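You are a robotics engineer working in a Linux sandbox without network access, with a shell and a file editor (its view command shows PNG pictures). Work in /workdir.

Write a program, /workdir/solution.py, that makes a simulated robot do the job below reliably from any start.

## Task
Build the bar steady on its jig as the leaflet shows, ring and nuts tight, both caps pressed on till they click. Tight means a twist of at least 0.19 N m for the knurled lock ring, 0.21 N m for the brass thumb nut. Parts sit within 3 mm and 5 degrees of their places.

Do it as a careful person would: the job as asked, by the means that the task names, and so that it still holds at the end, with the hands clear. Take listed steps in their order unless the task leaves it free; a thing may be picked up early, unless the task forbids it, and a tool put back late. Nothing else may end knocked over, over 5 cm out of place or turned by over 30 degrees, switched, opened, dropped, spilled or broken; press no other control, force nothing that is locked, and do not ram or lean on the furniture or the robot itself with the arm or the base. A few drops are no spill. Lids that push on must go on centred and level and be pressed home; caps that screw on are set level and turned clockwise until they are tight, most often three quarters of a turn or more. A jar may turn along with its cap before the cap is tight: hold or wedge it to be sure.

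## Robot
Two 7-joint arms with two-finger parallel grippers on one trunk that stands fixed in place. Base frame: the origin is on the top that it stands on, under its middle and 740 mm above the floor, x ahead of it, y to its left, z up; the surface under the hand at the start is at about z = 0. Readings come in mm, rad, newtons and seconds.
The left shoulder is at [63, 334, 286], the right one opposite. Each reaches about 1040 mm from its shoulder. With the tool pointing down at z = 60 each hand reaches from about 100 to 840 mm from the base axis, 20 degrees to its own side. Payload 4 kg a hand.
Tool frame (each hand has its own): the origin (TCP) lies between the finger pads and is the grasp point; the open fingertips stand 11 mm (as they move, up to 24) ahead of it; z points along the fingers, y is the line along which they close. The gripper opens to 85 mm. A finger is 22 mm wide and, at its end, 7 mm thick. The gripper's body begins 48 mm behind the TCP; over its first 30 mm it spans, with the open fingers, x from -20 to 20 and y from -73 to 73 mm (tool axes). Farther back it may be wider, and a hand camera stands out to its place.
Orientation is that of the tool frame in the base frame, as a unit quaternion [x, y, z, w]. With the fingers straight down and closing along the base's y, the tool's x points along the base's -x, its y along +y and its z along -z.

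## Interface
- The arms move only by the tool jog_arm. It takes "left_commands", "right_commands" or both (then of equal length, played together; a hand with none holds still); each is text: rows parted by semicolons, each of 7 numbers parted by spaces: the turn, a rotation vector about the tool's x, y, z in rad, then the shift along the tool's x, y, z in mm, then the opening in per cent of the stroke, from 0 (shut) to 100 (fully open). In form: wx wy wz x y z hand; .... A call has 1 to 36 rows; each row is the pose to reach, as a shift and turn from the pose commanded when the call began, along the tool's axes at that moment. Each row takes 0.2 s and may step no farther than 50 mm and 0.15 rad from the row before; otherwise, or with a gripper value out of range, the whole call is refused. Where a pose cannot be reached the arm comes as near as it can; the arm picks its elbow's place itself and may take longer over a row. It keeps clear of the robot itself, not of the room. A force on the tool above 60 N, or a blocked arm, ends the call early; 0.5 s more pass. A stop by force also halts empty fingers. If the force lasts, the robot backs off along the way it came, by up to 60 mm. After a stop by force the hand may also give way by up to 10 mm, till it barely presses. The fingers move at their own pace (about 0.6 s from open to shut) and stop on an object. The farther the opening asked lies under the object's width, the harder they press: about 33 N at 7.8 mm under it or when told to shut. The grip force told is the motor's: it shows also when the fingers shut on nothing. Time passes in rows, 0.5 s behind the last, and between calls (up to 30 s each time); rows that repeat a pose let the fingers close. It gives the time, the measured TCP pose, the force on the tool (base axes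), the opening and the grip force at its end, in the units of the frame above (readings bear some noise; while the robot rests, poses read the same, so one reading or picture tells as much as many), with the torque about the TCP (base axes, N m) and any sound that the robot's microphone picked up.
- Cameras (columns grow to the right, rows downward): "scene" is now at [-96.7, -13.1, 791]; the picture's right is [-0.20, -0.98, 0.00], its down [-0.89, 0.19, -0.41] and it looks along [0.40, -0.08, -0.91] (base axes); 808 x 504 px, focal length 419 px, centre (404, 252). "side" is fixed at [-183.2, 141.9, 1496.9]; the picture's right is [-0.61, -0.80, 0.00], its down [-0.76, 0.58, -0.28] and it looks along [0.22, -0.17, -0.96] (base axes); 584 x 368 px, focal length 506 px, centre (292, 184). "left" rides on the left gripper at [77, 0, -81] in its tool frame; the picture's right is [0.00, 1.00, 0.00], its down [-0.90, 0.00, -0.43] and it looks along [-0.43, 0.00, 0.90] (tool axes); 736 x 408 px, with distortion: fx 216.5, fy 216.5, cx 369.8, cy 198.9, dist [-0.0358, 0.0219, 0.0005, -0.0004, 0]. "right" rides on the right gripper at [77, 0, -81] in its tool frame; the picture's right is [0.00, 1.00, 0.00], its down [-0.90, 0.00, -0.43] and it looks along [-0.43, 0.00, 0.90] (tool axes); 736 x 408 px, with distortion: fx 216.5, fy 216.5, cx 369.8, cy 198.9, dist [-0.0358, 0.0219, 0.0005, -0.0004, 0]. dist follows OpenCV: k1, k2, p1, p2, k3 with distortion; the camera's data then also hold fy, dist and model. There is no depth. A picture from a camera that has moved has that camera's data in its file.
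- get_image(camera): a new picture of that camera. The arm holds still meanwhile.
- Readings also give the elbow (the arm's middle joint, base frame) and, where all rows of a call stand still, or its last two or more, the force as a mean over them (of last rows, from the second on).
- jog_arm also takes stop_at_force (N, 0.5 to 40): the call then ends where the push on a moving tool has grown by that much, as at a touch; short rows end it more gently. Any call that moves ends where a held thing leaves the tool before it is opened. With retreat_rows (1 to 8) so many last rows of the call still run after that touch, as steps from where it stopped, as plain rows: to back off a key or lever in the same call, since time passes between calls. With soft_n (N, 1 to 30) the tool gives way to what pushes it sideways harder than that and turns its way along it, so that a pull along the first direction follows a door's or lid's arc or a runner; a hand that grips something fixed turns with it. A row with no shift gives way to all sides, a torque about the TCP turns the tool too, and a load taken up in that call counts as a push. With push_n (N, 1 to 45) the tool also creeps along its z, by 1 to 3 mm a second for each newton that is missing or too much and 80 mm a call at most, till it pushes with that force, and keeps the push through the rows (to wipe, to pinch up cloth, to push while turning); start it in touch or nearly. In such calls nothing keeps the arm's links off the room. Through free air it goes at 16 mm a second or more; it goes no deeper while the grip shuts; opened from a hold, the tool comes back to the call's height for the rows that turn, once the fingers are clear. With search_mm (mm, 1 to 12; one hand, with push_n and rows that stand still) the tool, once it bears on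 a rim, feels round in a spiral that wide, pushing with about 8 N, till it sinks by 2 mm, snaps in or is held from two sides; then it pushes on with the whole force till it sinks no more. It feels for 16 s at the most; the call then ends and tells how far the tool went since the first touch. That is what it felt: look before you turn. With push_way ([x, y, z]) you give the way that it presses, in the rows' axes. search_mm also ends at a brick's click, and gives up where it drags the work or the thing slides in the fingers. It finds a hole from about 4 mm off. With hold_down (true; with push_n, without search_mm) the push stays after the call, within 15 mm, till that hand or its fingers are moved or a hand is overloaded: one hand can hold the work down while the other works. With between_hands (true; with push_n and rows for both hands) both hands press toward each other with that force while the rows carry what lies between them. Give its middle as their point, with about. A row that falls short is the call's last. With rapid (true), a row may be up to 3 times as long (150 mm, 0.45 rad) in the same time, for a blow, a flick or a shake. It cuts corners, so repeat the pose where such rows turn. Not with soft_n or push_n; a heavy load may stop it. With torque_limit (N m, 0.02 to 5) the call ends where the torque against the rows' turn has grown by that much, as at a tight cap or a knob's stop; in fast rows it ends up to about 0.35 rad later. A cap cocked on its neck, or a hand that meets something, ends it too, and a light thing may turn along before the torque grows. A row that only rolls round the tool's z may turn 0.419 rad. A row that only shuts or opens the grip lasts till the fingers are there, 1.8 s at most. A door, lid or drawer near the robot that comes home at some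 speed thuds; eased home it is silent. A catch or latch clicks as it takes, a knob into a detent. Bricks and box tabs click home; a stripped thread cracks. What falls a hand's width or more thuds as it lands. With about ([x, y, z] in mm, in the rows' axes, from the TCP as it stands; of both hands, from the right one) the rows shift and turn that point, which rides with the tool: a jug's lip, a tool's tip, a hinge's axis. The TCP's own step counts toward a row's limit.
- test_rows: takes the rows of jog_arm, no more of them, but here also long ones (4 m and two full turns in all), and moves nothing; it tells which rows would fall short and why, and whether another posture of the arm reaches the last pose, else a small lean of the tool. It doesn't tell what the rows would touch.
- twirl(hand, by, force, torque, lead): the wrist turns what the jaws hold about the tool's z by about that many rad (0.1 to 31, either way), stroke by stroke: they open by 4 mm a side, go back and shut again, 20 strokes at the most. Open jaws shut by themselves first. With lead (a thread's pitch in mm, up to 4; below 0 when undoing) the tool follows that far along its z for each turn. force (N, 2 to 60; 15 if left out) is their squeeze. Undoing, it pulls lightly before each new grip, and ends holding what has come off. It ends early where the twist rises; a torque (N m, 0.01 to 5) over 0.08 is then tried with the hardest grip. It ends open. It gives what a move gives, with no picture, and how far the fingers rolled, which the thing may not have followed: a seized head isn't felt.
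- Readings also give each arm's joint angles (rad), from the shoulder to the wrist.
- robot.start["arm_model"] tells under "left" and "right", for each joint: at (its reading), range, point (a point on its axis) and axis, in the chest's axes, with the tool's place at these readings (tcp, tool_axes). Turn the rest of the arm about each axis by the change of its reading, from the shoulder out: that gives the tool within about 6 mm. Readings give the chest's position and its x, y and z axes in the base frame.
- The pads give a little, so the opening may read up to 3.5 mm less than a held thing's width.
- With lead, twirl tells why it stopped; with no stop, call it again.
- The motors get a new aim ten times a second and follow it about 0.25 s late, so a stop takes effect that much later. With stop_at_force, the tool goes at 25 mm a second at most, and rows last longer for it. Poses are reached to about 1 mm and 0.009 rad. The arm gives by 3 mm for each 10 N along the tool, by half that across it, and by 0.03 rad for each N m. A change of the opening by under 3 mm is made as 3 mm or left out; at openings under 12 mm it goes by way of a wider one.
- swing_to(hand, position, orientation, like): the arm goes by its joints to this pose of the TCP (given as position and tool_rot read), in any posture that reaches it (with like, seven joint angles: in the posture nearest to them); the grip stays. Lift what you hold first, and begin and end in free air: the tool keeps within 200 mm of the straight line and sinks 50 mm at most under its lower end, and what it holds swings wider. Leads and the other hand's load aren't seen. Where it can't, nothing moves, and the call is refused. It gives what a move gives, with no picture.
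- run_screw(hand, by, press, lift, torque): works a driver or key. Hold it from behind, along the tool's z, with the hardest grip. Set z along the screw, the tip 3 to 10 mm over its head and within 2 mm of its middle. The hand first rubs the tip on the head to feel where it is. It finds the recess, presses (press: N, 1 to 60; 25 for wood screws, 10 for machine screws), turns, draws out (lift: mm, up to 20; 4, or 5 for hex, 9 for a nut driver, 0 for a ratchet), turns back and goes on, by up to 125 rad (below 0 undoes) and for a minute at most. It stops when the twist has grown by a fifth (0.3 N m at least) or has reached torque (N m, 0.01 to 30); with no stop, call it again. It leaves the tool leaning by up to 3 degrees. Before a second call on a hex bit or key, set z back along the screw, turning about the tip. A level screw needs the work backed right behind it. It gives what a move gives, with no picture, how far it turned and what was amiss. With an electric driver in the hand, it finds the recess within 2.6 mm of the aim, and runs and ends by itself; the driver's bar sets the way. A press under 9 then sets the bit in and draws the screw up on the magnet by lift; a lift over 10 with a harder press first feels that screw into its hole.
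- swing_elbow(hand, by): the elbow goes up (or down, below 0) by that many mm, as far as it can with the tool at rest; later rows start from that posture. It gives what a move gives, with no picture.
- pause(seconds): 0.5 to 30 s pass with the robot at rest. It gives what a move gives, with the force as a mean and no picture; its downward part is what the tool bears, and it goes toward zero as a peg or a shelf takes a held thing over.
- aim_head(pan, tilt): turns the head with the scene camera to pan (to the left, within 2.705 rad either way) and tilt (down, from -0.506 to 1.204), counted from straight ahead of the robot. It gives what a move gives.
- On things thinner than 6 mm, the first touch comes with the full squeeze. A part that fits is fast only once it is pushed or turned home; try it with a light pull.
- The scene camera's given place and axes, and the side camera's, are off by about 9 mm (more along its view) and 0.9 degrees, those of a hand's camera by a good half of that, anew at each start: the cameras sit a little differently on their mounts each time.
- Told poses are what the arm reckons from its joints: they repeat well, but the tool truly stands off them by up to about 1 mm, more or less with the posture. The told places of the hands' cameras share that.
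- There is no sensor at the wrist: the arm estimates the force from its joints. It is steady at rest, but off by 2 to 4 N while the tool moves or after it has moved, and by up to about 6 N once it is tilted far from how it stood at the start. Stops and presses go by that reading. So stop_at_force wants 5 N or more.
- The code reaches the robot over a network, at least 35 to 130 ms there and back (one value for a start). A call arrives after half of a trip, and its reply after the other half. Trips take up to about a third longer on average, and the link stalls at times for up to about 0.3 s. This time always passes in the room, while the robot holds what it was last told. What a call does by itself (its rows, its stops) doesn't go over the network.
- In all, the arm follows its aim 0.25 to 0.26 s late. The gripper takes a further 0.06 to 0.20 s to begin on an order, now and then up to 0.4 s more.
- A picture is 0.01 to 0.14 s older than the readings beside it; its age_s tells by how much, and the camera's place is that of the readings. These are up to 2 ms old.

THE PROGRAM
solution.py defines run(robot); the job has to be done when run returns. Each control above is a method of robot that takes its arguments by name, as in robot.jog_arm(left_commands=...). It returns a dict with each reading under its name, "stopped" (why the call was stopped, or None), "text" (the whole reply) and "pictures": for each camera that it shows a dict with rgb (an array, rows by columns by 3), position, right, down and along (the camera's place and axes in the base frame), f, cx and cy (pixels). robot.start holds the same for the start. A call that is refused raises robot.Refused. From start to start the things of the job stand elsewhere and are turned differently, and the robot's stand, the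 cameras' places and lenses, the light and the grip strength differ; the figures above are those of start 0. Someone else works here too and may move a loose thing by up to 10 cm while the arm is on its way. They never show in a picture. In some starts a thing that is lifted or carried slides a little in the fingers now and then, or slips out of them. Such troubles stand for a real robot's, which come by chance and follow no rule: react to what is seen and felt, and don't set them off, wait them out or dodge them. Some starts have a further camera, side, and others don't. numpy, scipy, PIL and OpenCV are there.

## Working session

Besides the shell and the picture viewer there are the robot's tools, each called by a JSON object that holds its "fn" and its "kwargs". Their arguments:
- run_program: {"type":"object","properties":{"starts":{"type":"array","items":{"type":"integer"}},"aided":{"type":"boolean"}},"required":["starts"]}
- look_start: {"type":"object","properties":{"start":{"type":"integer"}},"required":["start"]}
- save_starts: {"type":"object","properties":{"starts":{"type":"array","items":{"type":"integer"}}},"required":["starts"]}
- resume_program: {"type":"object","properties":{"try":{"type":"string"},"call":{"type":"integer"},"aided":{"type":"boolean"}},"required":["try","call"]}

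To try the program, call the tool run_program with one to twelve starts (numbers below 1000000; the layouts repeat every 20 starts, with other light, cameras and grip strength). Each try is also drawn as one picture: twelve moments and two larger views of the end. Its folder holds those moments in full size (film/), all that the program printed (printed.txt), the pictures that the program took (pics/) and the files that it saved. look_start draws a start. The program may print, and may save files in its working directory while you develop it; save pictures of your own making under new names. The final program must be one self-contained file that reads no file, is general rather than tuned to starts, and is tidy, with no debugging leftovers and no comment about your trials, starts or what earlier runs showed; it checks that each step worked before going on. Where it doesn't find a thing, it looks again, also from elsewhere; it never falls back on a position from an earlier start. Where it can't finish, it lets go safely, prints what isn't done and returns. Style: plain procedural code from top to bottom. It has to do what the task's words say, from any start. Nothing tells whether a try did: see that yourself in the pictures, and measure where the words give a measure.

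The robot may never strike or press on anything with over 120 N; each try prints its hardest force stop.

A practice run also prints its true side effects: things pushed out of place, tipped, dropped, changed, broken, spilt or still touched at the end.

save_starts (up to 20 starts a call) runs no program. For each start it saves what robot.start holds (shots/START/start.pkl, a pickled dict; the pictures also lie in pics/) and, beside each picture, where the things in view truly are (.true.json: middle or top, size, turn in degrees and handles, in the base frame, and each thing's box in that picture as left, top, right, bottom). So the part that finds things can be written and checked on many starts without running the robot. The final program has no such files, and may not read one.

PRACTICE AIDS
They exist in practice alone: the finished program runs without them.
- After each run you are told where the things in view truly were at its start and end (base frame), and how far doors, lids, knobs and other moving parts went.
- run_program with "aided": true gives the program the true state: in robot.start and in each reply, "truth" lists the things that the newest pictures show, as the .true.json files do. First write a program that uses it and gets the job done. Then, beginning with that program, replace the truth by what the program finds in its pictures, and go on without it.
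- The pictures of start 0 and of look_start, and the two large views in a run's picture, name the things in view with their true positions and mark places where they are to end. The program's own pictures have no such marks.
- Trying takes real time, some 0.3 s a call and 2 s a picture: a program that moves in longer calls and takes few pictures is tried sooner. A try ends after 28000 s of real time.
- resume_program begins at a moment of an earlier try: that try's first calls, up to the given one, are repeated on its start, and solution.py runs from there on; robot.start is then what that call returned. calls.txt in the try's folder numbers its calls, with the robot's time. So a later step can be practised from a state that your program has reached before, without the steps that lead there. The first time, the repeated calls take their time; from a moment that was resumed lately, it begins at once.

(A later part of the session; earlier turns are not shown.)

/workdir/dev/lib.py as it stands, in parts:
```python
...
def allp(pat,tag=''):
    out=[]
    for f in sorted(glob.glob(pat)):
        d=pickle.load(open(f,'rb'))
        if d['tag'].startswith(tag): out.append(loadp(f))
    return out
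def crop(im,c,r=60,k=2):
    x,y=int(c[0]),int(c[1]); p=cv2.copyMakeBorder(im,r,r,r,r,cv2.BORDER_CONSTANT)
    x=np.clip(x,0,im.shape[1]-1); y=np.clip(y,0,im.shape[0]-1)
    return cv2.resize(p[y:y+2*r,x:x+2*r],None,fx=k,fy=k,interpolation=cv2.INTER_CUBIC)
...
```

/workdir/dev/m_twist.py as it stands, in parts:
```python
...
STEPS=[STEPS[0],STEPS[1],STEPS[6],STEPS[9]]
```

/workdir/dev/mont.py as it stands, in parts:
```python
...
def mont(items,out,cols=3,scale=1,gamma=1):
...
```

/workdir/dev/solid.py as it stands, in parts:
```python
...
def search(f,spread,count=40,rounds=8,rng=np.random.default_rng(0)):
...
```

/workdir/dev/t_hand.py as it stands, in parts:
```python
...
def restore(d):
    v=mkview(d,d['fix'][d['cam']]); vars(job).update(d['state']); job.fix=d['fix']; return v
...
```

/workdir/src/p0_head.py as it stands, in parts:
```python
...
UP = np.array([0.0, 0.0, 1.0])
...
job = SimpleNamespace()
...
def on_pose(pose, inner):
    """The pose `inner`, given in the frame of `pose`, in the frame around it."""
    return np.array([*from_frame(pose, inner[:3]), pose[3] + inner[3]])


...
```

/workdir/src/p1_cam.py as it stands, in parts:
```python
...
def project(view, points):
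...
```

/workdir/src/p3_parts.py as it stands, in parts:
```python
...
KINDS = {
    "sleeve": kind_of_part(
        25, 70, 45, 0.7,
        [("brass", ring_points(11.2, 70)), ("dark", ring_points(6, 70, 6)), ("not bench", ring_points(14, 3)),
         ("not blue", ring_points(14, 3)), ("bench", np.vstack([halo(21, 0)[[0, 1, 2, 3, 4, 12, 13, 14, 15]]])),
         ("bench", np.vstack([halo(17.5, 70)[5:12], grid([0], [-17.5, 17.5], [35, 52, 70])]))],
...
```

```bash
cd /workdir; cat dev/solid.py dev/t_solid.py dev/rec.py dev/m_full.py dev/lib.py dev/build.sh dev/lg.sh dev/show.py dev/t_plan.py
```

```text
def slab(radius, foot, top, start=0.0, end=0.0, heading=0.0):
    loop = ring_points(radius, 0, 20) @ about_z(9).T
    loop[:, 0] += np.where(loop[:, 0] > 0, end, start)
    return (loop + [[foot * UP], [top * UP]]) @ about_z(heading).T
SOL={
 'sleeve':([slab(16,0,4),slab(12.5,4,70)],[slab(10,0,70)],'brass2',True),
 'housing':([slab(13,0,10,0,70,h) for h in ARM_HEADINGS]+[slab(7.5,0,10,-50,0),slab(29.3,0,50)],[],'blue',False),
 'bearing':([slab(20.8,0,12)],[slab(15.2,0,12)],'red',True),
 'spacer':([slab(23.5,0,12)],[slab(19,0,12)],'black',False),
 'lock ring':([slab(17,0,6),slab(28,6,18)],[slab(13,0,18)],'steel',True),
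 'link':([slab(12.5,0,8,-40.8,40.8)],[slab(4.35,0,8,x,x) for x in HOLES[:,0]],'blue',False),
 'nut':([slab(8.5,0,5),slab(14,5,16)],[slab(4.2,0,16)],'brass2',True),
 'red cap':([slab(7,0,15)],[],'red',False),
 'yellow cap':([slab(9.8,0,8),slab(13.4,8,20)],[],'yellow',False)}
def layers2(view):
    pixel = pixels_of(view, bench_spots() + 8 * UP)
    green = view.free[pixel] & (view.layers["green"][pixel] > 0.5)
    bench=np.median(view.rgb[pixel][green] if green.sum() > 50 else view.rgb.reshape(-1, 3), 0)
    add_colour_layers(view,bench)
    red, green, blue = np.moveaxis((view.rgb + 3) / (bench + 3) * np.float32([0.81, 1, 0.855]), 2, 0)
    L=view.layers
    L['brass2']=ramp(blue / red, 0.9, 0.76) * (1 - L["red"]) * ramp(green, 0.45, 0.7)
    L['white']=ramp(green, 1.6, 1.9)
def patch_of(view,kind,centre,radius):
    mid=project(view,centre); half=np.abs(project(view,as_clouds(np.array([[*centre,radius]]))[0])-mid).max()
    n=120; k=n/2/half
    M=np.array([[k,0,n/2-k*mid[0]],[0,k,n/2-k*mid[1]]])
    lay=view.layers[SOL[kind][2]].astype(np.float32); free=view.free.astype(np.float32)
    w=lambda a:cv2.warpAffine(a.astype(np.float32),M,(n,n))
    pro=w(lay*free); con=w((1-lay)*free*(1-0.8*view.layers['white']))
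    return SimpleNamespace(view=view,k=k,off=M[:,2],pro=pro.ravel(),con=con.ravel(),n=n,w=w)
def paint(patch,kind,places,axes):
    pieces,holes,_,metal=SOL[kind]; P=np.array(pieces+holes)
    px=project(patch.view,np.einsum('nij,pkqj->npkqi',axes,P)+places[:,None,None,None])*patch.k+patch.off
    px=np.clip(px*16,-2e4,2e4).astype(np.int32)
    eye=np.einsum('ni,ni->n',patch.view.place-places,axes[:,:,2])
    C=np.zeros((len(places),patch.n,patch.n),np.uint8)
    for c,q,e in zip(C,px,eye):
        up=int(e>KINDS[kind].high/2)
        for piece in q[:len(pieces)][::2*up-1]:
            cv2.fillConvexPoly(c,cv2.convexHull(piece.reshape(-1,2)),1,shift=4); cv2.fillConvexPoly(c,piece[up],2,shift=4)
        for hole in q[len(pieces):]:
            cv2.fillConvexPoly(c,hole[up],3,shift=4)
            a,th=cv2.intersectConvexConvex(np.float32(hole[0]),np.float32(hole[1]))
            if a>0: cv2.fillConvexPoly(c,np.int32(th),0,shift=4)
    return C.reshape(len(places),-1)
def sscore(patches,kind,places,axes):
    metal=SOL[kind][3]; out=0
    flat=np.abs(axes[:,2,2])
    for p in patches:
        C=paint(p,kind,places,axes); E=np.stack([p.pro,p.con],1)
        wall,face,inner=((C==k).astype(np.float32)@E for k in (1,2,3))
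        if kind=='bearing': s=face[:,0]-face[:,1]
        elif metal: s=face[:,0]+0.6*wall[:,0]+0.3*inner[:,0]-(0.1+0.9*flat)*face[:,1]-(0.6-0.5*flat)*wall[:,1]
        else: s=face[:,0]+wall[:,0]+inner[:,0]-face[:,1]-0.7*wall[:,1]-0.3*inner[:,1]
        out=out+s
    return out
def search(f,spread,count=40,rounds=8,rng=np.random.default_rng(0)):
    spread=np.array(spread,float); X=rng.uniform(-1,1,(count*2,len(spread)))*spread; X[0]=0; S=f(X)
    for r in range(rounds):
        top=np.argsort(-S)[:count//5]; X,S=X[top],S[top]; spread=spread*0.62
        Y=X[rng.integers(0,len(X),count)]+rng.normal(0,0.5,(count,len(spread)))*spread
        X=np.vstack([X,Y]); S=np.concatenate([S,f(Y)])
    top=np.argsort(-S)[:4]
    return X[top].mean(0),S.max()
exec(open('dev/t_hand.py').read().split('if __name__')[0]); exec(open('dev/solid.py').read())
import collections
R=collections.defaultdict(list); BAD=[]; T0=time.time(); rng=np.random.default_rng(1)
for run in sys.argv[1:]:
    for d in allp(run+'/p*.pkl','come_close'):
        kind=d['tag'].split('  ')[1]; h=d['cam']
        if not d['fix'][h].any(): continue
        v=restore(d); part=KINDS[kind]
        T=[t for t in d['truth'] if NAMES.get(t['name'])==kind and t['tilt']<3]
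        if not T: continue
        aim=place_now(h)+100*axes_now(h)[:,2]
        t=min(T,key=lambda t:np.linalg.norm(np.array(t['centre'])-aim)); tp=true_thing(t).pose
        if np.linalg.norm(tp[:2]-aim[:2])>40: continue
        layers2(v); p0=tp+[*rng.uniform(-4,4,2),0,rng.uniform(-5,5)]
        size=np.linalg.norm(np.array(SOL[kind][0]).reshape(-1,3)-part.high/2*UP,axis=1).max()
        pa=patch_of(v,kind,p0[:3]+part.high/2*UP,size+9)
        x,s=search(lambda X:sscore([pa],kind,p0[:3]+X*[1,1,0],about_z(p0[3]+X[:,2])),[7,7,8 if part.period else 0])
        p=p0+[x[0],x[1],0,x[2]]
        pe,sh=fit_pose(v,part.outline,p,(1.5,1.5,1e-3,2 if part.period else 1e-3),(1.5,1.5))
        po,sho=fit_part(v,kind,p0*[1,1,0,1]+[0,0,tp[2],0])
        Rz=about_z(heading_of(axes_now(h)))
        e=[np.r_[((q-tp)[:3]@Rz)[:2],(q-tp)[3]*bool(part.period)] for q in (p,pe,po)]
        R[kind].append(np.concatenate(e))
        if np.hypot(*e[0][:2])>2.2 or abs(e[0][2])>2:
            C=paint(pa,kind,p[None,:3],about_z(p[3])[None]).reshape(120,120)
            im=np.dstack([pa.w(v.rgb[...,c]) for c in range(3)]).astype(np.uint8); ly=np.dstack([pa.pro.reshape(120,120)*255,C*80,pa.con.reshape(120,120)*80]).astype(np.uint8)
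            im=np.vstack([im,ly]); cv2.putText(im,'%s %s'%(run[-2:],d['file'][-7:-4]),(1,10),0,0.4,(255,255,0)); BAD.append(im)
for k,a in R.items():
    a=np.array(a); print('%-10s n%2d'%(k,len(a)),*['| %s bias %.1f rms %.2f max %.1f ang %.1f'%(n,a[:,3*i].mean(),np.sqrt((a[:,3*i:3*i+2]**2).sum(1).mean()),np.hypot(a[:,3*i],a[:,3*i+1]).max(),np.abs(a[:,3*i+2]).max()) for i,n in enumerate(('sol','+edge','old'))])
print(time.time()-T0,len(BAD))
if BAD: mont(BAD[:24],'tmp/a.png',cols=12)


# ================================================================ DEV
import pickle, time
np.set_printoptions(precision=2, suppress=True, linewidth=200)
NAMES={'bronze sleeve':'sleeve','blue steady housing':'housing','ball bearing':'bearing','black spacer ring':'spacer','short link':'link','knurled lock ring':'lock ring','brass thumb nut':'nut','yellow dust cap':'yellow cap','red grease cap':'red cap'}
def true_thing(t):
    k=NAMES[t['name']]; p=np.array([*t['centre'][:2],t['foot_top_z'][0],t['yaw']],float)
    if k=='housing':
        p[3]+=90; p[:3]=from_frame(p,[-12,0,0])
    return SimpleNamespace(kind=k,pose=p)
class Rec:
    def __init__(s, robot):
        s.r=robot; s.start=robot.start; s.Refused=robot.Refused; s.n=0; s.k=0; s.tag=''; s.truth=robot.start.get('truth'); s.log=open('log.txt','w'); s.t=0
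        s.keep(robot.start,'start')
    def keep(s,r,tag):
        for cam,p in r.get('pictures',{}).items():
            q=dict(p); q['png']=cv2.imencode('.png',q.pop('rgb'))[1]
            now=getattr(job,'now',r)
            pickle.dump(dict(cam=cam,pic=q,truth=r.get('truth'),tag=tag,call=s.n,now={k:v for k,v in now.items() if k not in('pictures','text','truth','arm_model')},
                 jig=getattr(job,'jig',None),leaflet=getattr(job,'leaflet',None),fix=dict(getattr(job,'fix',{})),state={k:getattr(job,k,None) for k in ('grip','held','built','loose','housing_turn')}),open('p%03d.pkl'%s.k,'wb')); s.k+=1
    def __getattr__(s,name):
        def call(**kw):
            t0=time.time()
            try: r=getattr(s.r,name)(**kw)
            except s.Refused as e:
                s.log.write('%d %s REFUSED %s %s\n'%(s.n,name,kw,e)); s.log.flush(); print('REFUSED',name,e); raise
            s.n+=1
            if 'truth' in r and r.get('pictures'): s.truth=r['truth']
            if name in('get_image','aim_head'): s.keep(r,s.tag)
            h=kw.get('hand') or ('left' if 'left_commands' in kw else 'right')
            line='%d %s %s'%(s.n,name,{k:v for k,v in kw.items() if 'commands' not in k and k not in('like','orientation','position')})
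            if name=='get_image': line+=' p%03d %s'%(s.k-1,s.tag)
            elif name=='test_rows': line+=' '+r['text'][:200]
            elif h+'_position' in r:
                line+=' %s t%.1f %s F%s M%s w%.1f g%.0f j%s'%(h[0],r['time'],r[h+'_position'],r[h+'_ft_force'],r[h+'_moment'],r[h+'_width'],r[h+'_finger_force'],np.array(r[h+'_joint angles']))
                if 'like' in kw: line+=' dj %.2f dp %.1f'%(np.abs(np.array(kw['like'])-r[h+'_joint angles']).max(),np.linalg.norm(np.array(kw['position'])-r[h+'_position']))
                ex={k[:70]:(v[:160] if isinstance(v,str) else v) for k,v in r.items() if not k.startswith(('left_','right_','chest','head','left j','right j')) and k not in ('time','text','truth','pictures') and v is not None}
                if ex: line+=' '+str(ex)
            s.log.write(line+' [%.1f]\n'%(time.time()-t0)); s.log.flush()
            return r
        return call
def trace(what,kind='',**kw):
    line='## %s %s '%(what,kind)+' '.join('%s=%s'%(k,np.round(v,2) if not isinstance(v,str) else v) for k,v in kw.items())
    job.robot.log.write(line+'\n'); job.robot.log.flush()
def tagged(name):
    f=globals()[name]
    def g(*a,**k):
        old=job.robot.tag; job.robot.tag=name+' '+' '.join(x if isinstance(x,str) else getattr(x,'kind','') for x in a)
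        job.robot.log.write('>> '+job.robot.tag+' '+' '.join('%s h%.0f t%.0f c%.1f s%s'%(x.hand,x.heading,x.tilt,x.cost,getattr(x,'stroke','')) for x in a if hasattr(x,'cost'))+'\n')
        try: return f(*a,**k)
        except Trouble as e:
            job.robot.log.write('!! %s: %s\n'%(name,e)); raise
        finally: job.robot.tag=old
    globals()[name]=g
for n in ('calibrate','look_for','come_close','pick_up','set_down','put_on','measure','check','screw_on','do_step'): tagged(n)
real_run=run
def run(robot):
    rb=Rec(robot)
    try: real_run(rb)
    finally:
        if hasattr(job,'now'): print('built',len(job.built),'t',job.now['time'],'calls',rb.n)
import pickle,json,time,sys,glob,os
exec(''.join(open(f).read() for f in sorted(glob.glob('/workdir/src/p*.py'))))
exec(open('/workdir/dev/rec.py').read())
sys.path.insert(0,'/workdir/dev'); from mont import mont
def loadp(f):
    d=pickle.load(open(f,'rb')); d['pic']['rgb']=cv2.imdecode(d['pic']['png'],1); d['file']=f; return d
def allp(pat,tag=''):
    out=[]
    for f in sorted(glob.glob(pat)):
        d=pickle.load(open(f,'rb'))
        if d['tag'].startswith(tag): out.append(loadp(f))
    return out
def crop(im,c,r=60,k=2):
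    x,y=int(c[0]),int(c[1]); p=cv2.copyMakeBorder(im,r,r,r,r,cv2.BORDER_CONSTANT)
    x=np.clip(x,0,im.shape[1]-1); y=np.clip(y,0,im.shape[0]-1)
    return cv2.resize(p[y:y+2*r,x:x+2*r],None,fx=k,fy=k,interpolation=cv2.INTER_CUBIC)
def setup(d):
    s=int(d['file'].split('start')[1].split('/')[0])
    st=pickle.load(open(f'/workdir/shots/{s%20}/start.pkl','rb'))
    if not hasattr(job,'arms'): begin(SimpleNamespace(start=st))
    job.now=d['now']; job.jig=d['jig']; job.leaflet=d['leaflet']
def mkview(d,fix=None):
    setup(d); v=view_of(d['pic'],fix); add_plain_layers(v)
    return without(v,own_hand(d['cam'])) if d['cam'] in HANDS else v
def calib(run,show=False):
    out={}
    for h in HANDS:
        D=[d for d in allp(run+'/p*.pkl','jig') if d['cam']==h]
        V=[mkview(d) for d in D]; R=[find_jig(v,d['jig']) for v,d in zip(V,D)]
        ok=[k for k,r in enumerate(R) if r[1]>0.5]
        if not ok: continue
        fix,jig,share=fit_camera([V[k] for k in ok],[R[k][0] for k in ok]); out[h]=(fix,jig)
        if show: print(run,h,np.array([r[1] for r in R]),'fix',np.degrees(fix[:3]),fix[3:6],'%.4f'%fix[6],'jig',jig,'%.2f'%share)
    return out
#!/bin/bash
# build.sh [main]  -> solution.py
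cd /workdir
if [ -z "$1" ]; then cat src/p*.py > solution.py; else cat src/p*.py dev/rec.py dev/$1.py > solution.py; fi
python3 -m py_compile solution.py && wc -l solution.py
#!/bin/bash
# lg.sh run from to : compact log lines by call number
awk -v a=$2 -v b=$3 '/^[0-9]+ /{n=$1} n>=a && n<=b' runs/$1/log.txt | sed "s/ j\[[^]]*\]//; s/{'hand': '[a-z]*'}//; s/jog_arm {}/jog/; s/, /,/g; s/dj .*dp [0-9.]*//; s/ \[[0-9.]*\]$//; s/the force on the tool changed.*//" | cut -c1-${4:-200}
# show.py run pNNN pNNN ... : montage of the pictures (full) ; option -c crop around image centre-ish
exec(open('dev/lib.py').read())
run=sys.argv[1]; ims=[]
k=float(os.environ.get('K',1)); box=os.environ.get('BOX')
for n in sys.argv[2:]:
    d=loadp('runs/%s/p%03d.pkl'%(run,int(n))); im=d['pic']['rgb']
    if box: x0,y0,x1,y1=map(int,box.split(',')); im=im[y0:y1,x0:x1]
    im=cv2.resize(im,None,fx=k,fy=k,interpolation=cv2.INTER_CUBIC); cv2.putText(im,'%s %s %s'%(n,d['cam'],d['tag']),(2,12),0,0.45,(255,255,0)); ims.append(im)
mont(ims,'tmp/a.png',cols=int(os.environ.get('C',2)))
import pickle,json,time,sys,glob
exec(''.join(open(f).read() for f in sorted(glob.glob('src/p*.py'))))
np.set_printoptions(precision=2,suppress=True,linewidth=200)
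NAMES={'bronze sleeve':'sleeve','blue steady housing':'housing','ball bearing':'bearing','black spacer ring':'spacer','short link':'link','knurled lock ring':'lock ring','brass thumb nut':'nut','yellow dust cap':'yellow cap','red grease cap':'red cap'}
def true_thing(t):
    k=NAMES[t['name']]; p=np.array([*t['centre'][:2],t['foot_top_z'][0],t['yaw']],float)
    if k=='housing':
        p[3]+=90; p[:3]=from_frame(p,[-12,0,0])
    return SimpleNamespace(kind=k,pose=p)
class Fake:
    class Refused(Exception): pass
    def __init__(s,st): s.start=st; s.n=0
    def swing_to(s,hand,position,orientation,like):
        s.n+=1; r=dict(job.now); r[hand+'_position']=position; r[hand+'_tool_rot']=orientation; r[hand+'_joint angles']=like; return r
J=pickle.load(open('tmp/jigs.pkl','rb'))
if __name__=='__main__':
  for s in range(20):
    st=pickle.load(open(f'shots/{s}/start.pkl','rb')); rb=Fake(st); begin(rb); job.jig,job.leaflet=J[s]
    T={}
    for f in glob.glob(f'shots/{s}/pics/*.true.json'):
        for t in json.load(open(f))['things']:
            if t['name'] in NAMES: T[(t['name'],tuple(t['centre']))]=t
    job.loose=[true_thing(t) for t in T.values()]
    t0=time.time()
    for h in HANDS:
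        assert np.abs(forward(h,joints_now(h)[None])[3][0]-axes_now(h)).max()<0.02
        park(h)
    print(s,'park',rb.n,[place_now(h) for h in HANDS])
    out=[]
    for th in job.loose:
        best=[]
        for h in HANDS:
            park(other(h))
            H=holds_on(h,th.kind,th.pose,things_balls(th),tilts=(0,15,30,45,-15,-30,-42))
            if H: 
                n=rb.n
                try: go(h,H[0].place-BACK*H[0].axes[:,2],H[0].axes)
                except Trouble as e: print(e)
                best.append('%s%d/%d/%d'%(h[0],H[0].tilt,H[0].gap,rb.n-n))
        if not best or not any(b[1]=='0' for b in best): out.append('%s%s:%s'%(th.kind,th.pose[:2],best))
    print('   ',out,rb.n,'%.1f'%(time.time()-t0))
```

```bash
cd /workdir; grep -n "inside = " src/p1_cam.py; cat dev/m_twist.py dev/t_turns.py dev/t_truth.py dev/t_hand2.py; ls runs/020_start5 | head -30; ls tmp
```

```text
226:    inside = np.vstack([grid([-105, 85], [-70, -25, 25, 55], [PLATE_TOP]), grid([-70, -30, 20, 50], [-107, 107], [PLATE_TOP])])
def trace(what,kind='',**kw): pass
def nut_yaw(hand):
    r=job.robot.get_image(camera=hand); P=from_frame(job.jig,STUD)
    t=min((t for t in r['truth'] if 'nut' in t['name']),key=lambda t:np.linalg.norm(np.array(t['centre'])[:2]-P[:2]))
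    hs=[t for t in r['truth'] if 'housing' in t['name']]
    return t['yaw'],hs[0]['yaw'] if hs else None,t['centre'][2]
def rolls(hand,angle,step,**kw):
    n=int(np.ceil(abs(angle)/step))
    return jog(hand,[[0,0,angle*k/n,0,0,0] for k in range(1,n+1)],**kw)[hand+'_moment'][2]
def screw_on(step,hold):
    hand=hold.hand; stroke=np.radians(hold.stroke); middle=place_now(hand)+about_z(hold.heading)@job.grip[:3]*[1,1,0]
    y0=nut_yaw(hand)[0]; pitch=1.25/2/np.pi; rolled=0
    def ang():
        y,h,z=nut_yaw(hand); return int(wrapped(y0-y-1728))
    while rolled<4.9*2*np.pi:
        if rolled:
            roll(hand,-stroke); move(hand,middle-min(rolled*pitch,6)*UP,hold.axes); set_opening(hand,0)
        roll(hand,stroke,stroke*pitch*(rolled*pitch<6)); rolled+=stroke; g=job.now[hand+'_finger_force']; let_go(hand,11)
    print('grip',g,hand,'stroke',hold.stroke,'angle',ang(),flush=True)
    low=middle-6*UP; mid=pointing_down(hold.heading-hold.stroke/2)
    def goto(head,off=(0,0,0)):
        d=wrapped(heading_of(axes_now(hand))-head); 
        if abs(d)>5: roll(hand,np.radians(d))
        move(hand,low+about_z(head)@np.array(off,float),pointing_down(head))
    H=hold.heading
    def loosen(to):
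        set_opening(hand,39); goto(H-hold.stroke+20); set_opening(hand,0)
        for k in range(14):
            a=ang()
            if a<=to: break
            rolls(hand,-np.radians(min(max(a-to,6),12)),0.06)
        set_opening(hand,39); return a
    if g>30:
        set_opening(hand,39); goto(H-hold.stroke/2-30); set_opening(hand,0)
        for k in range(16):
            a=ang(); f,b=[],[]
            for c in range(9):
                b.append(rolls(hand,-0.06,0.03)); f.append(rolls(hand,0.06,0.03))
            a2=ang(); rolls(hand,-0.06,0.03); a3=ang()
            print('angle',a,a2,'back',a3,'fwd %.3f back %.3f half %.3f'%(np.mean(f),np.mean(b),(np.mean(f)-np.mean(b))/2),flush=True)
            if a3>a2-2: rolls(hand,-0.06,0.03)
            if a3<-15: break
        set_opening(hand,39)
    def base():
        goto(H); set_opening(hand,0)
        for k in range(4): roll(hand,stroke/4)
    def slow():
        goto(H); set_opening(hand,0); rolls(hand,0.7,0.02); rolls(hand,0.7,0.02)
    def rapid():
        goto(H); set_opening(hand,0); rolls(hand,2.4,0.44,rapid=True)
    def hammer():
        goto(H)
        for k in range(4):
            job.opening[hand]=0; rolls(hand,0.6,0.1); set_opening(hand,36)
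    def tw():
        goto(H); r=noted(job.robot.twirl(hand=hand,by=3,force=60,torque=0.5)); job.opening[hand]=width_now(hand)
    def sidepush():
        goto(H); set_opening(hand,0); move(hand,place_now(hand)+5*axes_now(hand)[:,1],axes_now(hand),step=2)
        print('   F',job.now[hand+'_ft_force'],width_now(hand)); rolls(hand,1.4,0.1,about=[0,0,0])
    def top():
        move(hand,place_now(hand)+22*UP,axes_now(hand)); set_opening(hand,17); goto(H,(0,0,19)); push(hand,40); print('   F',job.now[hand+'_ft_force'],place_now(hand)[2]-low[2])
        rolls(hand,2.0,0.14,push_n=44); move(hand,place_now(hand)+10*UP,axes_now(hand))
    def wedge():
        goto(H,(0,0,11.5)); set_opening(hand,0); print('   w',width_now(hand)); rolls(hand,2.0,0.14,push_n=20); move(hand,place_now(hand)+10*UP,axes_now(hand))
    def edge(x):
        def f():
            goto(H,(x,0,0)); set_opening(hand,0); print('   w',width_now(hand)); rolls(hand,1.4,0.1,about=[-x,0,0])
        return f
    def wiggle():
        goto(H); set_opening(hand,0); rolls(hand,0.6,0.1)
        jog(hand,[[0,0,0.14*min(k%6,6-k%6),0,0,0] for k in range(1,37)])
    def wait():
        goto(H); set_opening(hand,0); rolls(hand,0.6,0.1)
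        for k in range(10): rolls(hand,0.04,0.04); noted(job.robot.pause(seconds=3))
    for name,f in (('base',base),('slow',slow),('rapid',rapid),('hammer',hammer),('twirl',tw),('wiggle',wiggle),('wait',wait),('edge+',edge(9)),('edge-',edge(-9)),('side',sidepush),('wedge',wedge),('top',top),('base',base)):
        try:
            a=loosen(5); out=[]
            for k in range(2):
                f(); set_opening(hand,39); out.append(ang())
            print(name,'from',a,'to',out,nut_yaw(hand)[1:],flush=True)
        except job.robot.Refused as e: print(name,'refused',e); set_opening(hand,39)
STEPS=[STEPS[0],STEPS[1],STEPS[6],STEPS[9]]
exec(open('dev/lib.py').read())
import re
for run in sys.argv[1:]:
    D=[pickle.load(open(f,'rb')) for f in sorted(glob.glob(run+'/p*.pkl'))]
    g=[float(x) for x in re.findall(r' w2[6-9]\.\d g(\d+)',open(run+'/log.txt').read())]
    out=[]; m=None
    for d in D:
        if not d['truth']: continue
        k=d['state']['held'].kind if d['state']['held'] else None
        if d['tag'].startswith('measure') and k in('nut','lock ring'):
            P=np.array(d['now'][d['cam']+'_position']); T=[t for t in d['truth'] if NAMES.get(t['name'])==k]
            t=min(T,key=lambda t:np.linalg.norm(np.array(t['centre'])[:2]-P[:2])); m=(k,t)
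        elif m and not d['tag'].startswith('measure'):
            T=[t for t in d['truth'] if t['name']==m[1]['name'] and np.linalg.norm(np.array(t['centre'])[:2]-m[1]['centre'][:2])<8]
            if T:
                out.append('%s %d'%(m[0][:4],wrapped(m[1]['yaw']-T[0]['yaw']-(1728 if m[0]=='nut' else 960)))); m=None
    print(run[-8:],'grip',np.median([x for x in g if x>15]) if g else None,out)
exec(open('dev/lib.py').read())
# history of true poses (only changes)
last={}
for f in sorted(glob.glob('runs/'+sys.argv[1]+'/p*.pkl')):
    d=pickle.load(open(f,'rb'))
    for t in d['truth'] or []:
        if len(sys.argv)>2 and sys.argv[2] not in t['name']: continue
        k=(t['name'],tuple(t['centre']),t['tilt'])
        if k not in last: print(f[-8:-4],d['call'],d['tag'],t['name'],t['centre'],'tilt',t['tilt'],'yaw',t['yaw'],t['foot_top_z'])
        last[k]=1
exec(open('dev/t_hand.py').read().split('if __name__')[0])
import collections
R=collections.defaultdict(list)
for run in sys.argv[1:]:
    for d in allp(run+'/p*.pkl','measure'):
        v=restore(d); h=d['cam']; kind=d['tag'].split(' ',2)[2]; pose=held_pose(h); part=KINDS[kind]
        T=[t for t in d['truth'] if NAMES.get(t['name'])==kind]
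        if not T: continue
        t=min(T,key=lambda t:np.linalg.norm(np.array(t['centre'])-pose[:3]))
        tp=true_thing(t).pose; tp[2]=t['centre'][2]-part.high/2
        tr=(tp[:3]-pose[:3])@about_z(tool_pose(h)[3])
        Rz=about_z(tool_pose(h)[3]); out=part.outline[np.isfinite(part.outline[:,4])]
        res=[]
        for ax,rng in ((0,np.arange(-8,8.1,.5)),(2,np.arange(-12,6,.5))):
            e=np.eye(3)[ax]@Rz.T
            s0=sharpest(v,out,about_z(pose[3]),pose[:3]+rng[:,None]*e)
            val,sh=fit_outline(out,lambda x:[(v,about_z(pose[3]),s0+x[0]*e+x[1]*Rz[:,1])],[0,0],[2,1],(2,1.5))
            res+=[(s0-pose[:3])@e+val[0],val[1],sh]
        R[kind].append('%s %s %s true%s tilt%d  x-fit %.1f y%.1f (%.2f)  z-fit %.1f y%.1f (%.2f)'%(run[-7:],d['file'][-8:-4],h[0],np.round(tr,1),t['tilt'],*res))
for k in R:
    print(k); print('\n'.join(R[k][:14]))
calls.txt
film
film.png
log.txt
p000.pkl
p001.pkl
p002.pkl
p003.pkl
p004.pkl
p005.pkl
p006.pkl
p007.pkl
p008.pkl
p009.pkl
p010.pkl
p011.pkl
p012.pkl
p013.pkl
p014.pkl
p015.pkl
p016.pkl
p017.pkl
p018.pkl
p019.pkl
p020.pkl
p021.pkl
p022.pkl
p023.pkl
p024.pkl
p025.pkl
a.png
b.png
c.png
cal1.pkl
cal17.pkl
d1.py
jigs.pkl
leaf.png
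scenes0.png
scenes1.png
scenes2.png
scenes3.png
v.py
v1.py
v2.py
v3.py
v4.py
v5.py
```

View /workdir/start0/pics/000_scene.png

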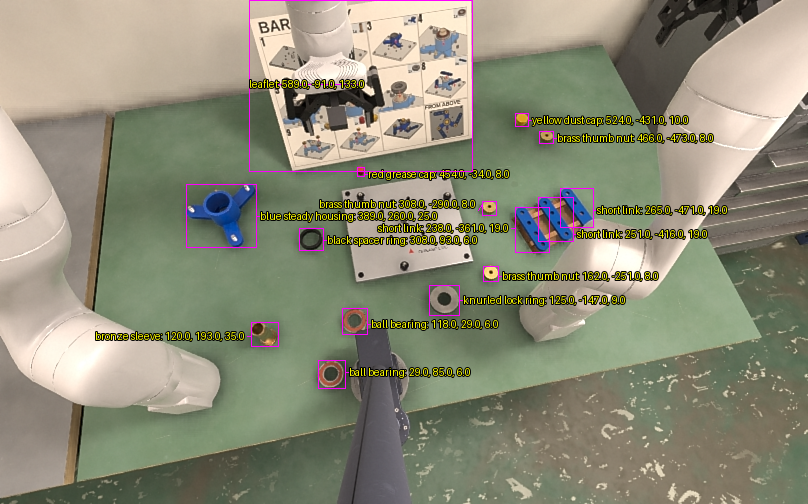

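```bash
cd /workdir; cat dev/t_hand.py; python3 dev/t_solid.py runs/020_start* runs/019_start* 2>&1 | tail -12
```

```text
exec(open('dev/lib.py').read())
def draw(im,v,outline,P,col,k=4):
    for q in project(v,from_frame(P,find_edges(v,outline,about_z(P[3]),P[:3],2)[0])): cv2.circle(im,tuple(np.round((q+.5)*k-.5).astype(int)),1,col,-1)
def restore(d):
    v=mkview(d,d['fix'][d['cam']]); vars(job).update(d['state']); job.fix=d['fix']; return v
if __name__=='__main__':
    ims=[]
    for d in allp(sys.argv[1]+'/p*.pkl','measure'):
        v=restore(d); h=d['cam']; kind=d['tag'].split(' ',2)[2]; pose=held_pose(h)
        im=cv2.resize(d['pic']['rgb'],None,fx=3,fy=3,interpolation=cv2.INTER_CUBIC)
        im=np.where(cv2.resize(v.free.astype(np.uint8),None,fx=3,fy=3,interpolation=cv2.INTER_NEAREST)[...,None]>0,im,im//2+[40,0,40]).astype(np.uint8)
        draw(im,v,KINDS[kind].outline,pose,(255,255,0),3)
        ims.append(crop(im,3*project(v,pose[:3]+KINDS[kind].high*UP*.7),200,1))
    mont(ims[:15],'tmp/a.png',cols=5)
sleeve     n20 | sol bias 0.5 rms 1.11 max 2.0 ang 0.0 | +edge bias 0.4 rms 1.00 max 1.9 ang 0.0 | old bias 0.3 rms 0.98 max 1.8 ang 0.0
housing    n27 | sol bias 0.1 rms 1.67 max 2.6 ang 0.7 | +edge bias -0.1 rms 1.42 max 2.3 ang 1.3 | old bias -0.1 rms 1.40 max 2.3 ang 5.0
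bearing    n45 | sol bias 0.4 rms 0.92 max 1.8 ang 0.0 | +edge bias 0.4 rms 0.98 max 1.9 ang 0.0 | old bias 0.4 rms 0.98 max 1.9 ang 0.0
spacer     n22 | sol bias 1.0 rms 1.55 max 2.9 ang 0.0 | +edge bias 0.8 rms 1.33 max 2.1 ang 0.0 | old bias 0.0 rms 1.05 max 2.3 ang 0.0
lock ring  n19 | sol bias -0.0 rms 0.83 max 1.6 ang 0.0 | +edge bias 0.0 rms 0.85 max 1.6 ang 0.0 | old bias 0.0 rms 0.85 max 1.6 ang 0.0
link       n46 | sol bias 0.0 rms 0.89 max 1.9 ang 1.8 | +edge bias 0.4 rms 0.87 max 1.5 ang 1.6 | old bias 0.4 rms 0.89 max 1.9 ang 1.6
nut        n61 | sol bias 0.3 rms 1.53 max 7.6 ang 0.0 | +edge bias 0.2 rms 1.33 max 7.7 ang 0.0 | old bias -0.1 rms 0.65 max 1.3 ang 0.0
red cap    n 7 | sol bias -0.0 rms 0.92 max 1.8 ang 0.0 | +edge bias 0.2 rms 0.97 max 1.5 ang 0.0 | old bias 0.2 rms 0.98 max 1.6 ang 0.0
yellow cap n 9 | sol bias 0.3 rms 0.90 max 1.1 ang 0.0 | +edge bias 0.3 rms 0.98 max 1.2 ang 0.0 | old bias 0.3 rms 0.98 max 1.2 ang 0.0
18.995497226715088 14
```

View /workdir/tmp/a.png

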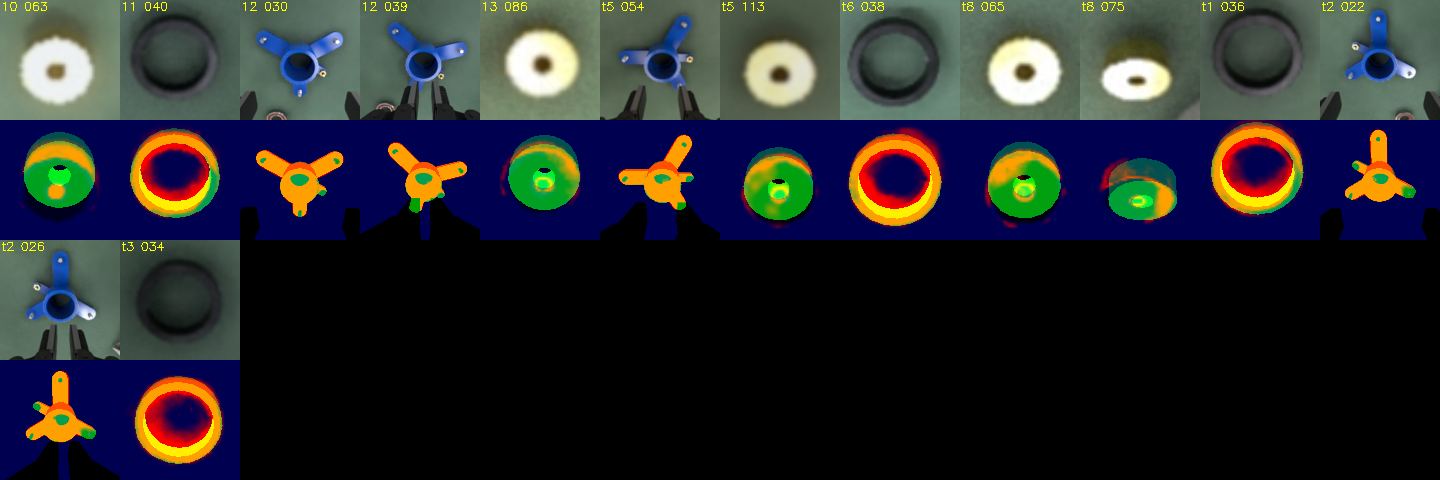

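```bash
cd /workdir; for r in 019_start2 020_start4 020_start11 020_start12 020_start13; do echo == $r; grep -n -B1 -E "left the|leaves|slid out|thud|lost" runs/$r/log.txt | sed "s/ j\[[^]]*\]//; s/{'hand': '[a-z]*'}//; s/F\[[^]]*\] M\[[^]]*\]//; s/, /,/g" | cut -c1-170 | grep -v '^--'; done | head -70
```

```text
== 019_start2
79-65 jog_arm {} r t154.3 [471.3,226.7,47.6]  w57.6 g36 [1.4]
80:66 jog_arm {} r t155.7 [471.3,227.1,139.6]  w0.0 g29 {'stopped': 'stopped in row 3 (right hand): the held thing left the tool; the commanded pose is now the measured o
674->> set_down  
675:545 swing_to  r t880.1 [273.0,-553.7,183.2]  w0.0 g29 dj 0.63 dp 249.2 {'stopped': 'stopped (right hand): the held thing left the tool; the commanded pose is now the 
676:!! set_down: the right arm was stopped on its way: stopped (right hand): the held thing left the tool; the commanded pose is now the measured one
677:!! do_step: the right arm was stopped on its way: stopped (right hand): the held thing left the tool; the commanded pose is now the measured one
== 020_start4
129-## grip bearing shift=-0.24 share=0.73 tilt=0.0
130:100 jog_arm {} r t187.9 [361.2,41.2,117.0]  w0.0 g22 {'stopped': 'stopped in row 3 (right hand): the held thing left the tool; the commanded pose is now the measured 
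830-673 swing_to  r t1034.8 [277.1,-655.9,280.4]  w28.1 g42 dj 0.01 dp 0.3 [1.8]
831:674 swing_to  r t1037.5 [454.4,-453.6,296.7]  w0.0 g32 dj 0.96 dp 408.1 {'stopped': 'stopped (right hand): the held thing left the tool; the commanded pose is now the
832:!! set_down: the right arm was stopped on its way: stopped (right hand): the held thing left the tool; the commanded pose is now the measured one
833:!! do_step: the right arm was stopped on its way: stopped (right hand): the held thing left the tool; the commanded pose is now the measured one
== 020_start11
81-## grip housing shift=0.4 share=0.68 tilt=0.0
82:66 jog_arm {} l t143.1 [329.3,215.6,137.9]  w5.2 g0 {'stopped': 'stopped in row 3 (left hand): the held thing left the tool; the commanded pose is now the measured one
213-!! do_step: the spacer sticks in the housing's mouth
214:163 jog_arm {} r t309.1 [313.6,-204.6,147.3]  w35.9 g0 {'stopped': 'stopped in row 3 (right hand): the held thing left the tool; the commanded pose is now the measure
== 020_start12
126-## grip housing shift=0.23 share=0.5 tilt=0.0
127:97 jog_arm {} l t186.2 [356.3,266.8,137.2]  w0.0 g20 {'stopped': 'stopped in row 3 (left hand): the held thing left the tool; the commanded pose is now the measured o
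223-## grip bearing shift=-3.71 share=0.44 tilt=0.0
224:163 jog_arm {} r t340.1 [216.3,143.4,115.6]  w0.0 g16 {'stopped': 'stopped in row 3 (right hand): the held thing left the tool; the commanded pose is now the measured
349->> put_on bearing  left h270 t0 c2.8 s
350:246 swing_to  l t519.6 [311.2,-104.0,174.4]  w0.0 g20 dj 0.03 dp 0.9 {'stopped': 'stopped (left hand): the held thing left the tool; the commanded pose is now the mea
351:!! put_on: the left arm was stopped on its way: stopped (left hand): the held thing left the tool; the commanded pose is now the measured one
352:!! do_step: the left arm was stopped on its way: stopped (left hand): the held thing left the tool; the commanded pose is now the measured one
== 020_start13
183-## grip spacer shift=1.58 share=0.4 tilt=0.0
184:137 jog_arm {} l t244.5 [625.5,516.1,116.4]  w0.0 g3 {'stopped': 'stopped in row 3 (left hand): the held thing left the tool; the commanded pose is now the measured o
437-## grip link shift=0.26 share=0.87 tilt=0.0
438:334 jog_arm {} l t562.1 [29.3,-141.9,128.2]  w0.0 g27 {'stopped': 'stopped in row 3 (left hand): the held thing left the tool; the commanded pose is now the measured 
598->> put_on nut  left h-30 t0 c2.1 s165
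599:450 swing_to  l t765.7 [307.9,-62.8,133.6]  w0.0 g28 dj 0.28 dp 146.9 {'stopped': 'stopped (left hand): the held thing left the tool; the commanded pose is now the me
600:!! put_on: the left arm was stopped on its way: stopped (left hand): the held thing left the tool; the commanded pose is now the measured one
601:!! do_step: the left arm was stopped on its way: stopped (left hand): the held thing left the tool; the commanded pose is now the measured one
1058->> put_on nut  left h-30 t0 c2.1 s165
1059:860 swing_to  l t1491.8 [-42.1,228.5,162.2]  w0.0 g24 dj 0.02 dp 6.3 {'stopped': 'stopped (left hand): the held thing left the tool; the commanded pose is now the me
1060:!! put_on: the left arm was stopped on its way: stopped (left hand): the held thing left the tool; the commanded pose is now the measured one
1061:!! do_step: the left arm was stopped on its way: stopped (left hand): the held thing left the tool; the commanded pose is now the measured one
```

```bash
cd /workdir; cat > tmp/sp.py <<'E'
import re,numpy as np,glob
R=[]
for f in glob.glob('runs/020_start[57]/log.txt'):
    last={}; t0=None
    for l in open(f):
        m=re.search(r' ([lr]) t([\d.]+) \[([^\]]*)\].* j\[([^\]]*)\]',l)
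        if not m: 
            if 'get_image' in l: t0=None
            continue
        h,t,p,j=m.group(1),float(m.group(2)),np.array(eval(m.group(3))),np.array(m.group(4).split(),float)
        if 'swing_to' in l and h in last and t0: R.append((np.linalg.norm(p-last[h][0]),np.abs(j-last[h][1]).max(),t-t0))
        last[h]=(p,j); t0=t
R=np.array(R); R=R[np.argsort(R[:,1])]
for r in R[::5]: print(r.round(2))
E
python3 tmp/sp.py
```

```text
[60.3   0.15  1.2 ]
[60.11  0.21  1.4 ]
[130.7    0.29   1.6 ]
[130.1    0.41   1.9 ]
[150.74   0.44   2.  ]
[214.81   0.52   2.2 ]
[171.69   0.61   2.3 ]
[382.8    0.66   2.5 ]
[142.72   0.73   3.  ]
[181.21   0.84   2.9 ]
[460.32   0.94   3.8 ]
[369.94   0.97   3.6 ]
[414.74   1.01   3.4 ]
[533.84   1.05   3.4 ]
[425.82   1.06   3.5 ]
[339.35   1.08   3.6 ]
[328.64   1.09   3.4 ]
[659.52   1.12   3.8 ]
[303.8    1.14   3.7 ]
[517.99   1.19   4.3 ]
[448.01   1.23   4.3 ]
[511.44   1.25   3.9 ]
[435.65   1.28   4.1 ]
[352.     1.32   4.8 ]
[421.6    1.35   4.3 ]
[492.59   1.41   4.5 ]
[565.11   1.47   4.4 ]
[511.75   1.49   4.6 ]
[550.97   1.51   4.4 ]
[460.33   1.57   4.7 ]
[434.29   1.61   4.9 ]
[514.68   1.69   5.1 ]
[293.25   1.72   5.9 ]
[632.21   1.75   5.1 ]
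[386.91   1.82   5.4 ]
[519.35   1.94   5.8 ]
[653.08   2.11   6.2 ]
```

```bash
cd /workdir; cat > tmp/ck.py <<'E'
import re,glob,collections,numpy as np
R=collections.defaultdict(list)
for f in sorted(glob.glob('runs/020_start*/log.txt')+glob.glob('runs/019_start*/log.txt')):
    n=collections.Counter()
    for l in open(f):
        m=re.match(r'## check (.*) miss=\[(.*)\] share=(.*)',l)
        if m:
            k=m.group(1); n[k]+=1
            v=np.array(m.group(2).split(),float)
            R[k+(str(n[k]) if k=='bearing' else '')].append('%.0f/%.0f/%.0f'%(100*float(m.group(3)),10*np.hypot(*v[:2]),10*v[2]))
for k,a in R.items(): print(k,' '.join(a))
E
python3 tmp/ck.py; cat > tmp/v.py <<'E'
exec(open('dev/t_hand.py').read().split('if __name__')[0])
ims=[]
for run in ('020_start5','020_start8','020_start14'):
  for k,d in enumerate(allp('runs/'+run+'/p*.pkl','check')):
    if k in (7,8,10,11): continue
    v=restore(d); st=STEPS[k]; p=on_pose(job.jig,st.pose)
    ims.append(crop(d['pic']['rgb'],project(v,p[:3]+KINDS[st.kind].high*UP*.7),55,1.4))
mont(ims,'tmp/a.png',cols=10)
E
python3 tmp/v.py
```

```text
sleeve 88/2/-9 84/2/-8 82/1/4 84/4/-7 84/5/-7 86/7/-13 47/8/-5 67/5/-3 84/10/-19 82/3/-6 85/4/-7 79/8/-12 82/0/-6 89/7/-18 86/1/-11 82/6/-16
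housing 71/4/-2 74/6/7 68/8/5 69/4/2 65/2/7 69/8/1 39/13/-8 66/5/0 65/2/-2 71/8/8 73/8/4 61/2/-6 66/4/5 65/3/0 61/2/-2 64/2/-0
bearing1 55/3/-9 50/5/-5 51/1/0 50/1/-7 52/2/-4 45/0/-2 51/2/-1 47/2/-1 60/1/-8 61/6/-3 46/6/-6 59/0/-6 61/9/-20 61/2/-3 57/4/-3
spacer 34/6/2 43/8/-3 38/6/-7 42/3/8 36/3/-10 47/4/-10 44/8/-11 48/6/-1 50/5/-13 43/6/-6 58/10/-23 41/12/-17 42/5/-14 44/3/-10
bearing2 76/10/-16 79/4/-15 79/5/-16 64/2/-10 67/4/-8 60/3/-13 60/5/-8 67/5/-8 60/4/-17 72/4/-12 79/10/-25 61/4/5 61/1/-9
lock ring 82/3/-16 80/3/-13 83/4/-15 83/7/-20 76/6/-20 79/5/-18 79/4/-15 81/6/-16 74/2/-9 69/2/-10 79/4/-17 76/3/-13 77/4/-4
link 93/6/2 92/3/-5 92/8/2 91/7/-3 86/4/-4 94/7/0 92/6/-8 88/6/4 92/3/-2 91/4/-7 88/5/2 90/1/-2 92/4/-1 90/2/3 90/1/-2 96/5/2 87/9/-4 91/7/3 88/3/4 95/4/-3 91/10/2 90/5/5 92/6/-6 87/11/-5 91/9/-4 92/8/2 91/5/-4 93/6/-4 92/2/-2 87/4/-5 90/11/-7 92/5/-8 92/6/-4 91/3/-4 92/7/-10 93/10/3 91/2/-7
nut 79/4/-13 81/10/-10 87/7/-14 79/6/-8 90/5/-8 85/11/-14 95/6/-5 92/1/-6 92/3/-12 92/4/-14 87/5/-9 90/4/-13 87/11/-15 84/12/-3 89/5/-15 90/18/-5 89/1/-13 81/11/-13 74/7/-8 90/11/-9 82/4/-3 86/6/-12 90/6/-11 95/10/-9 87/3/-14 87/6/-15 94/10/-12
red cap 48/7/-3 84/5/-4 52/5/-2 60/6/-4 80/4/-2 80/1/-5
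yellow cap 96/2/-16 87/2/-9 81/2/-9 85/1/-11 85/3/-6 92/4/-8
```

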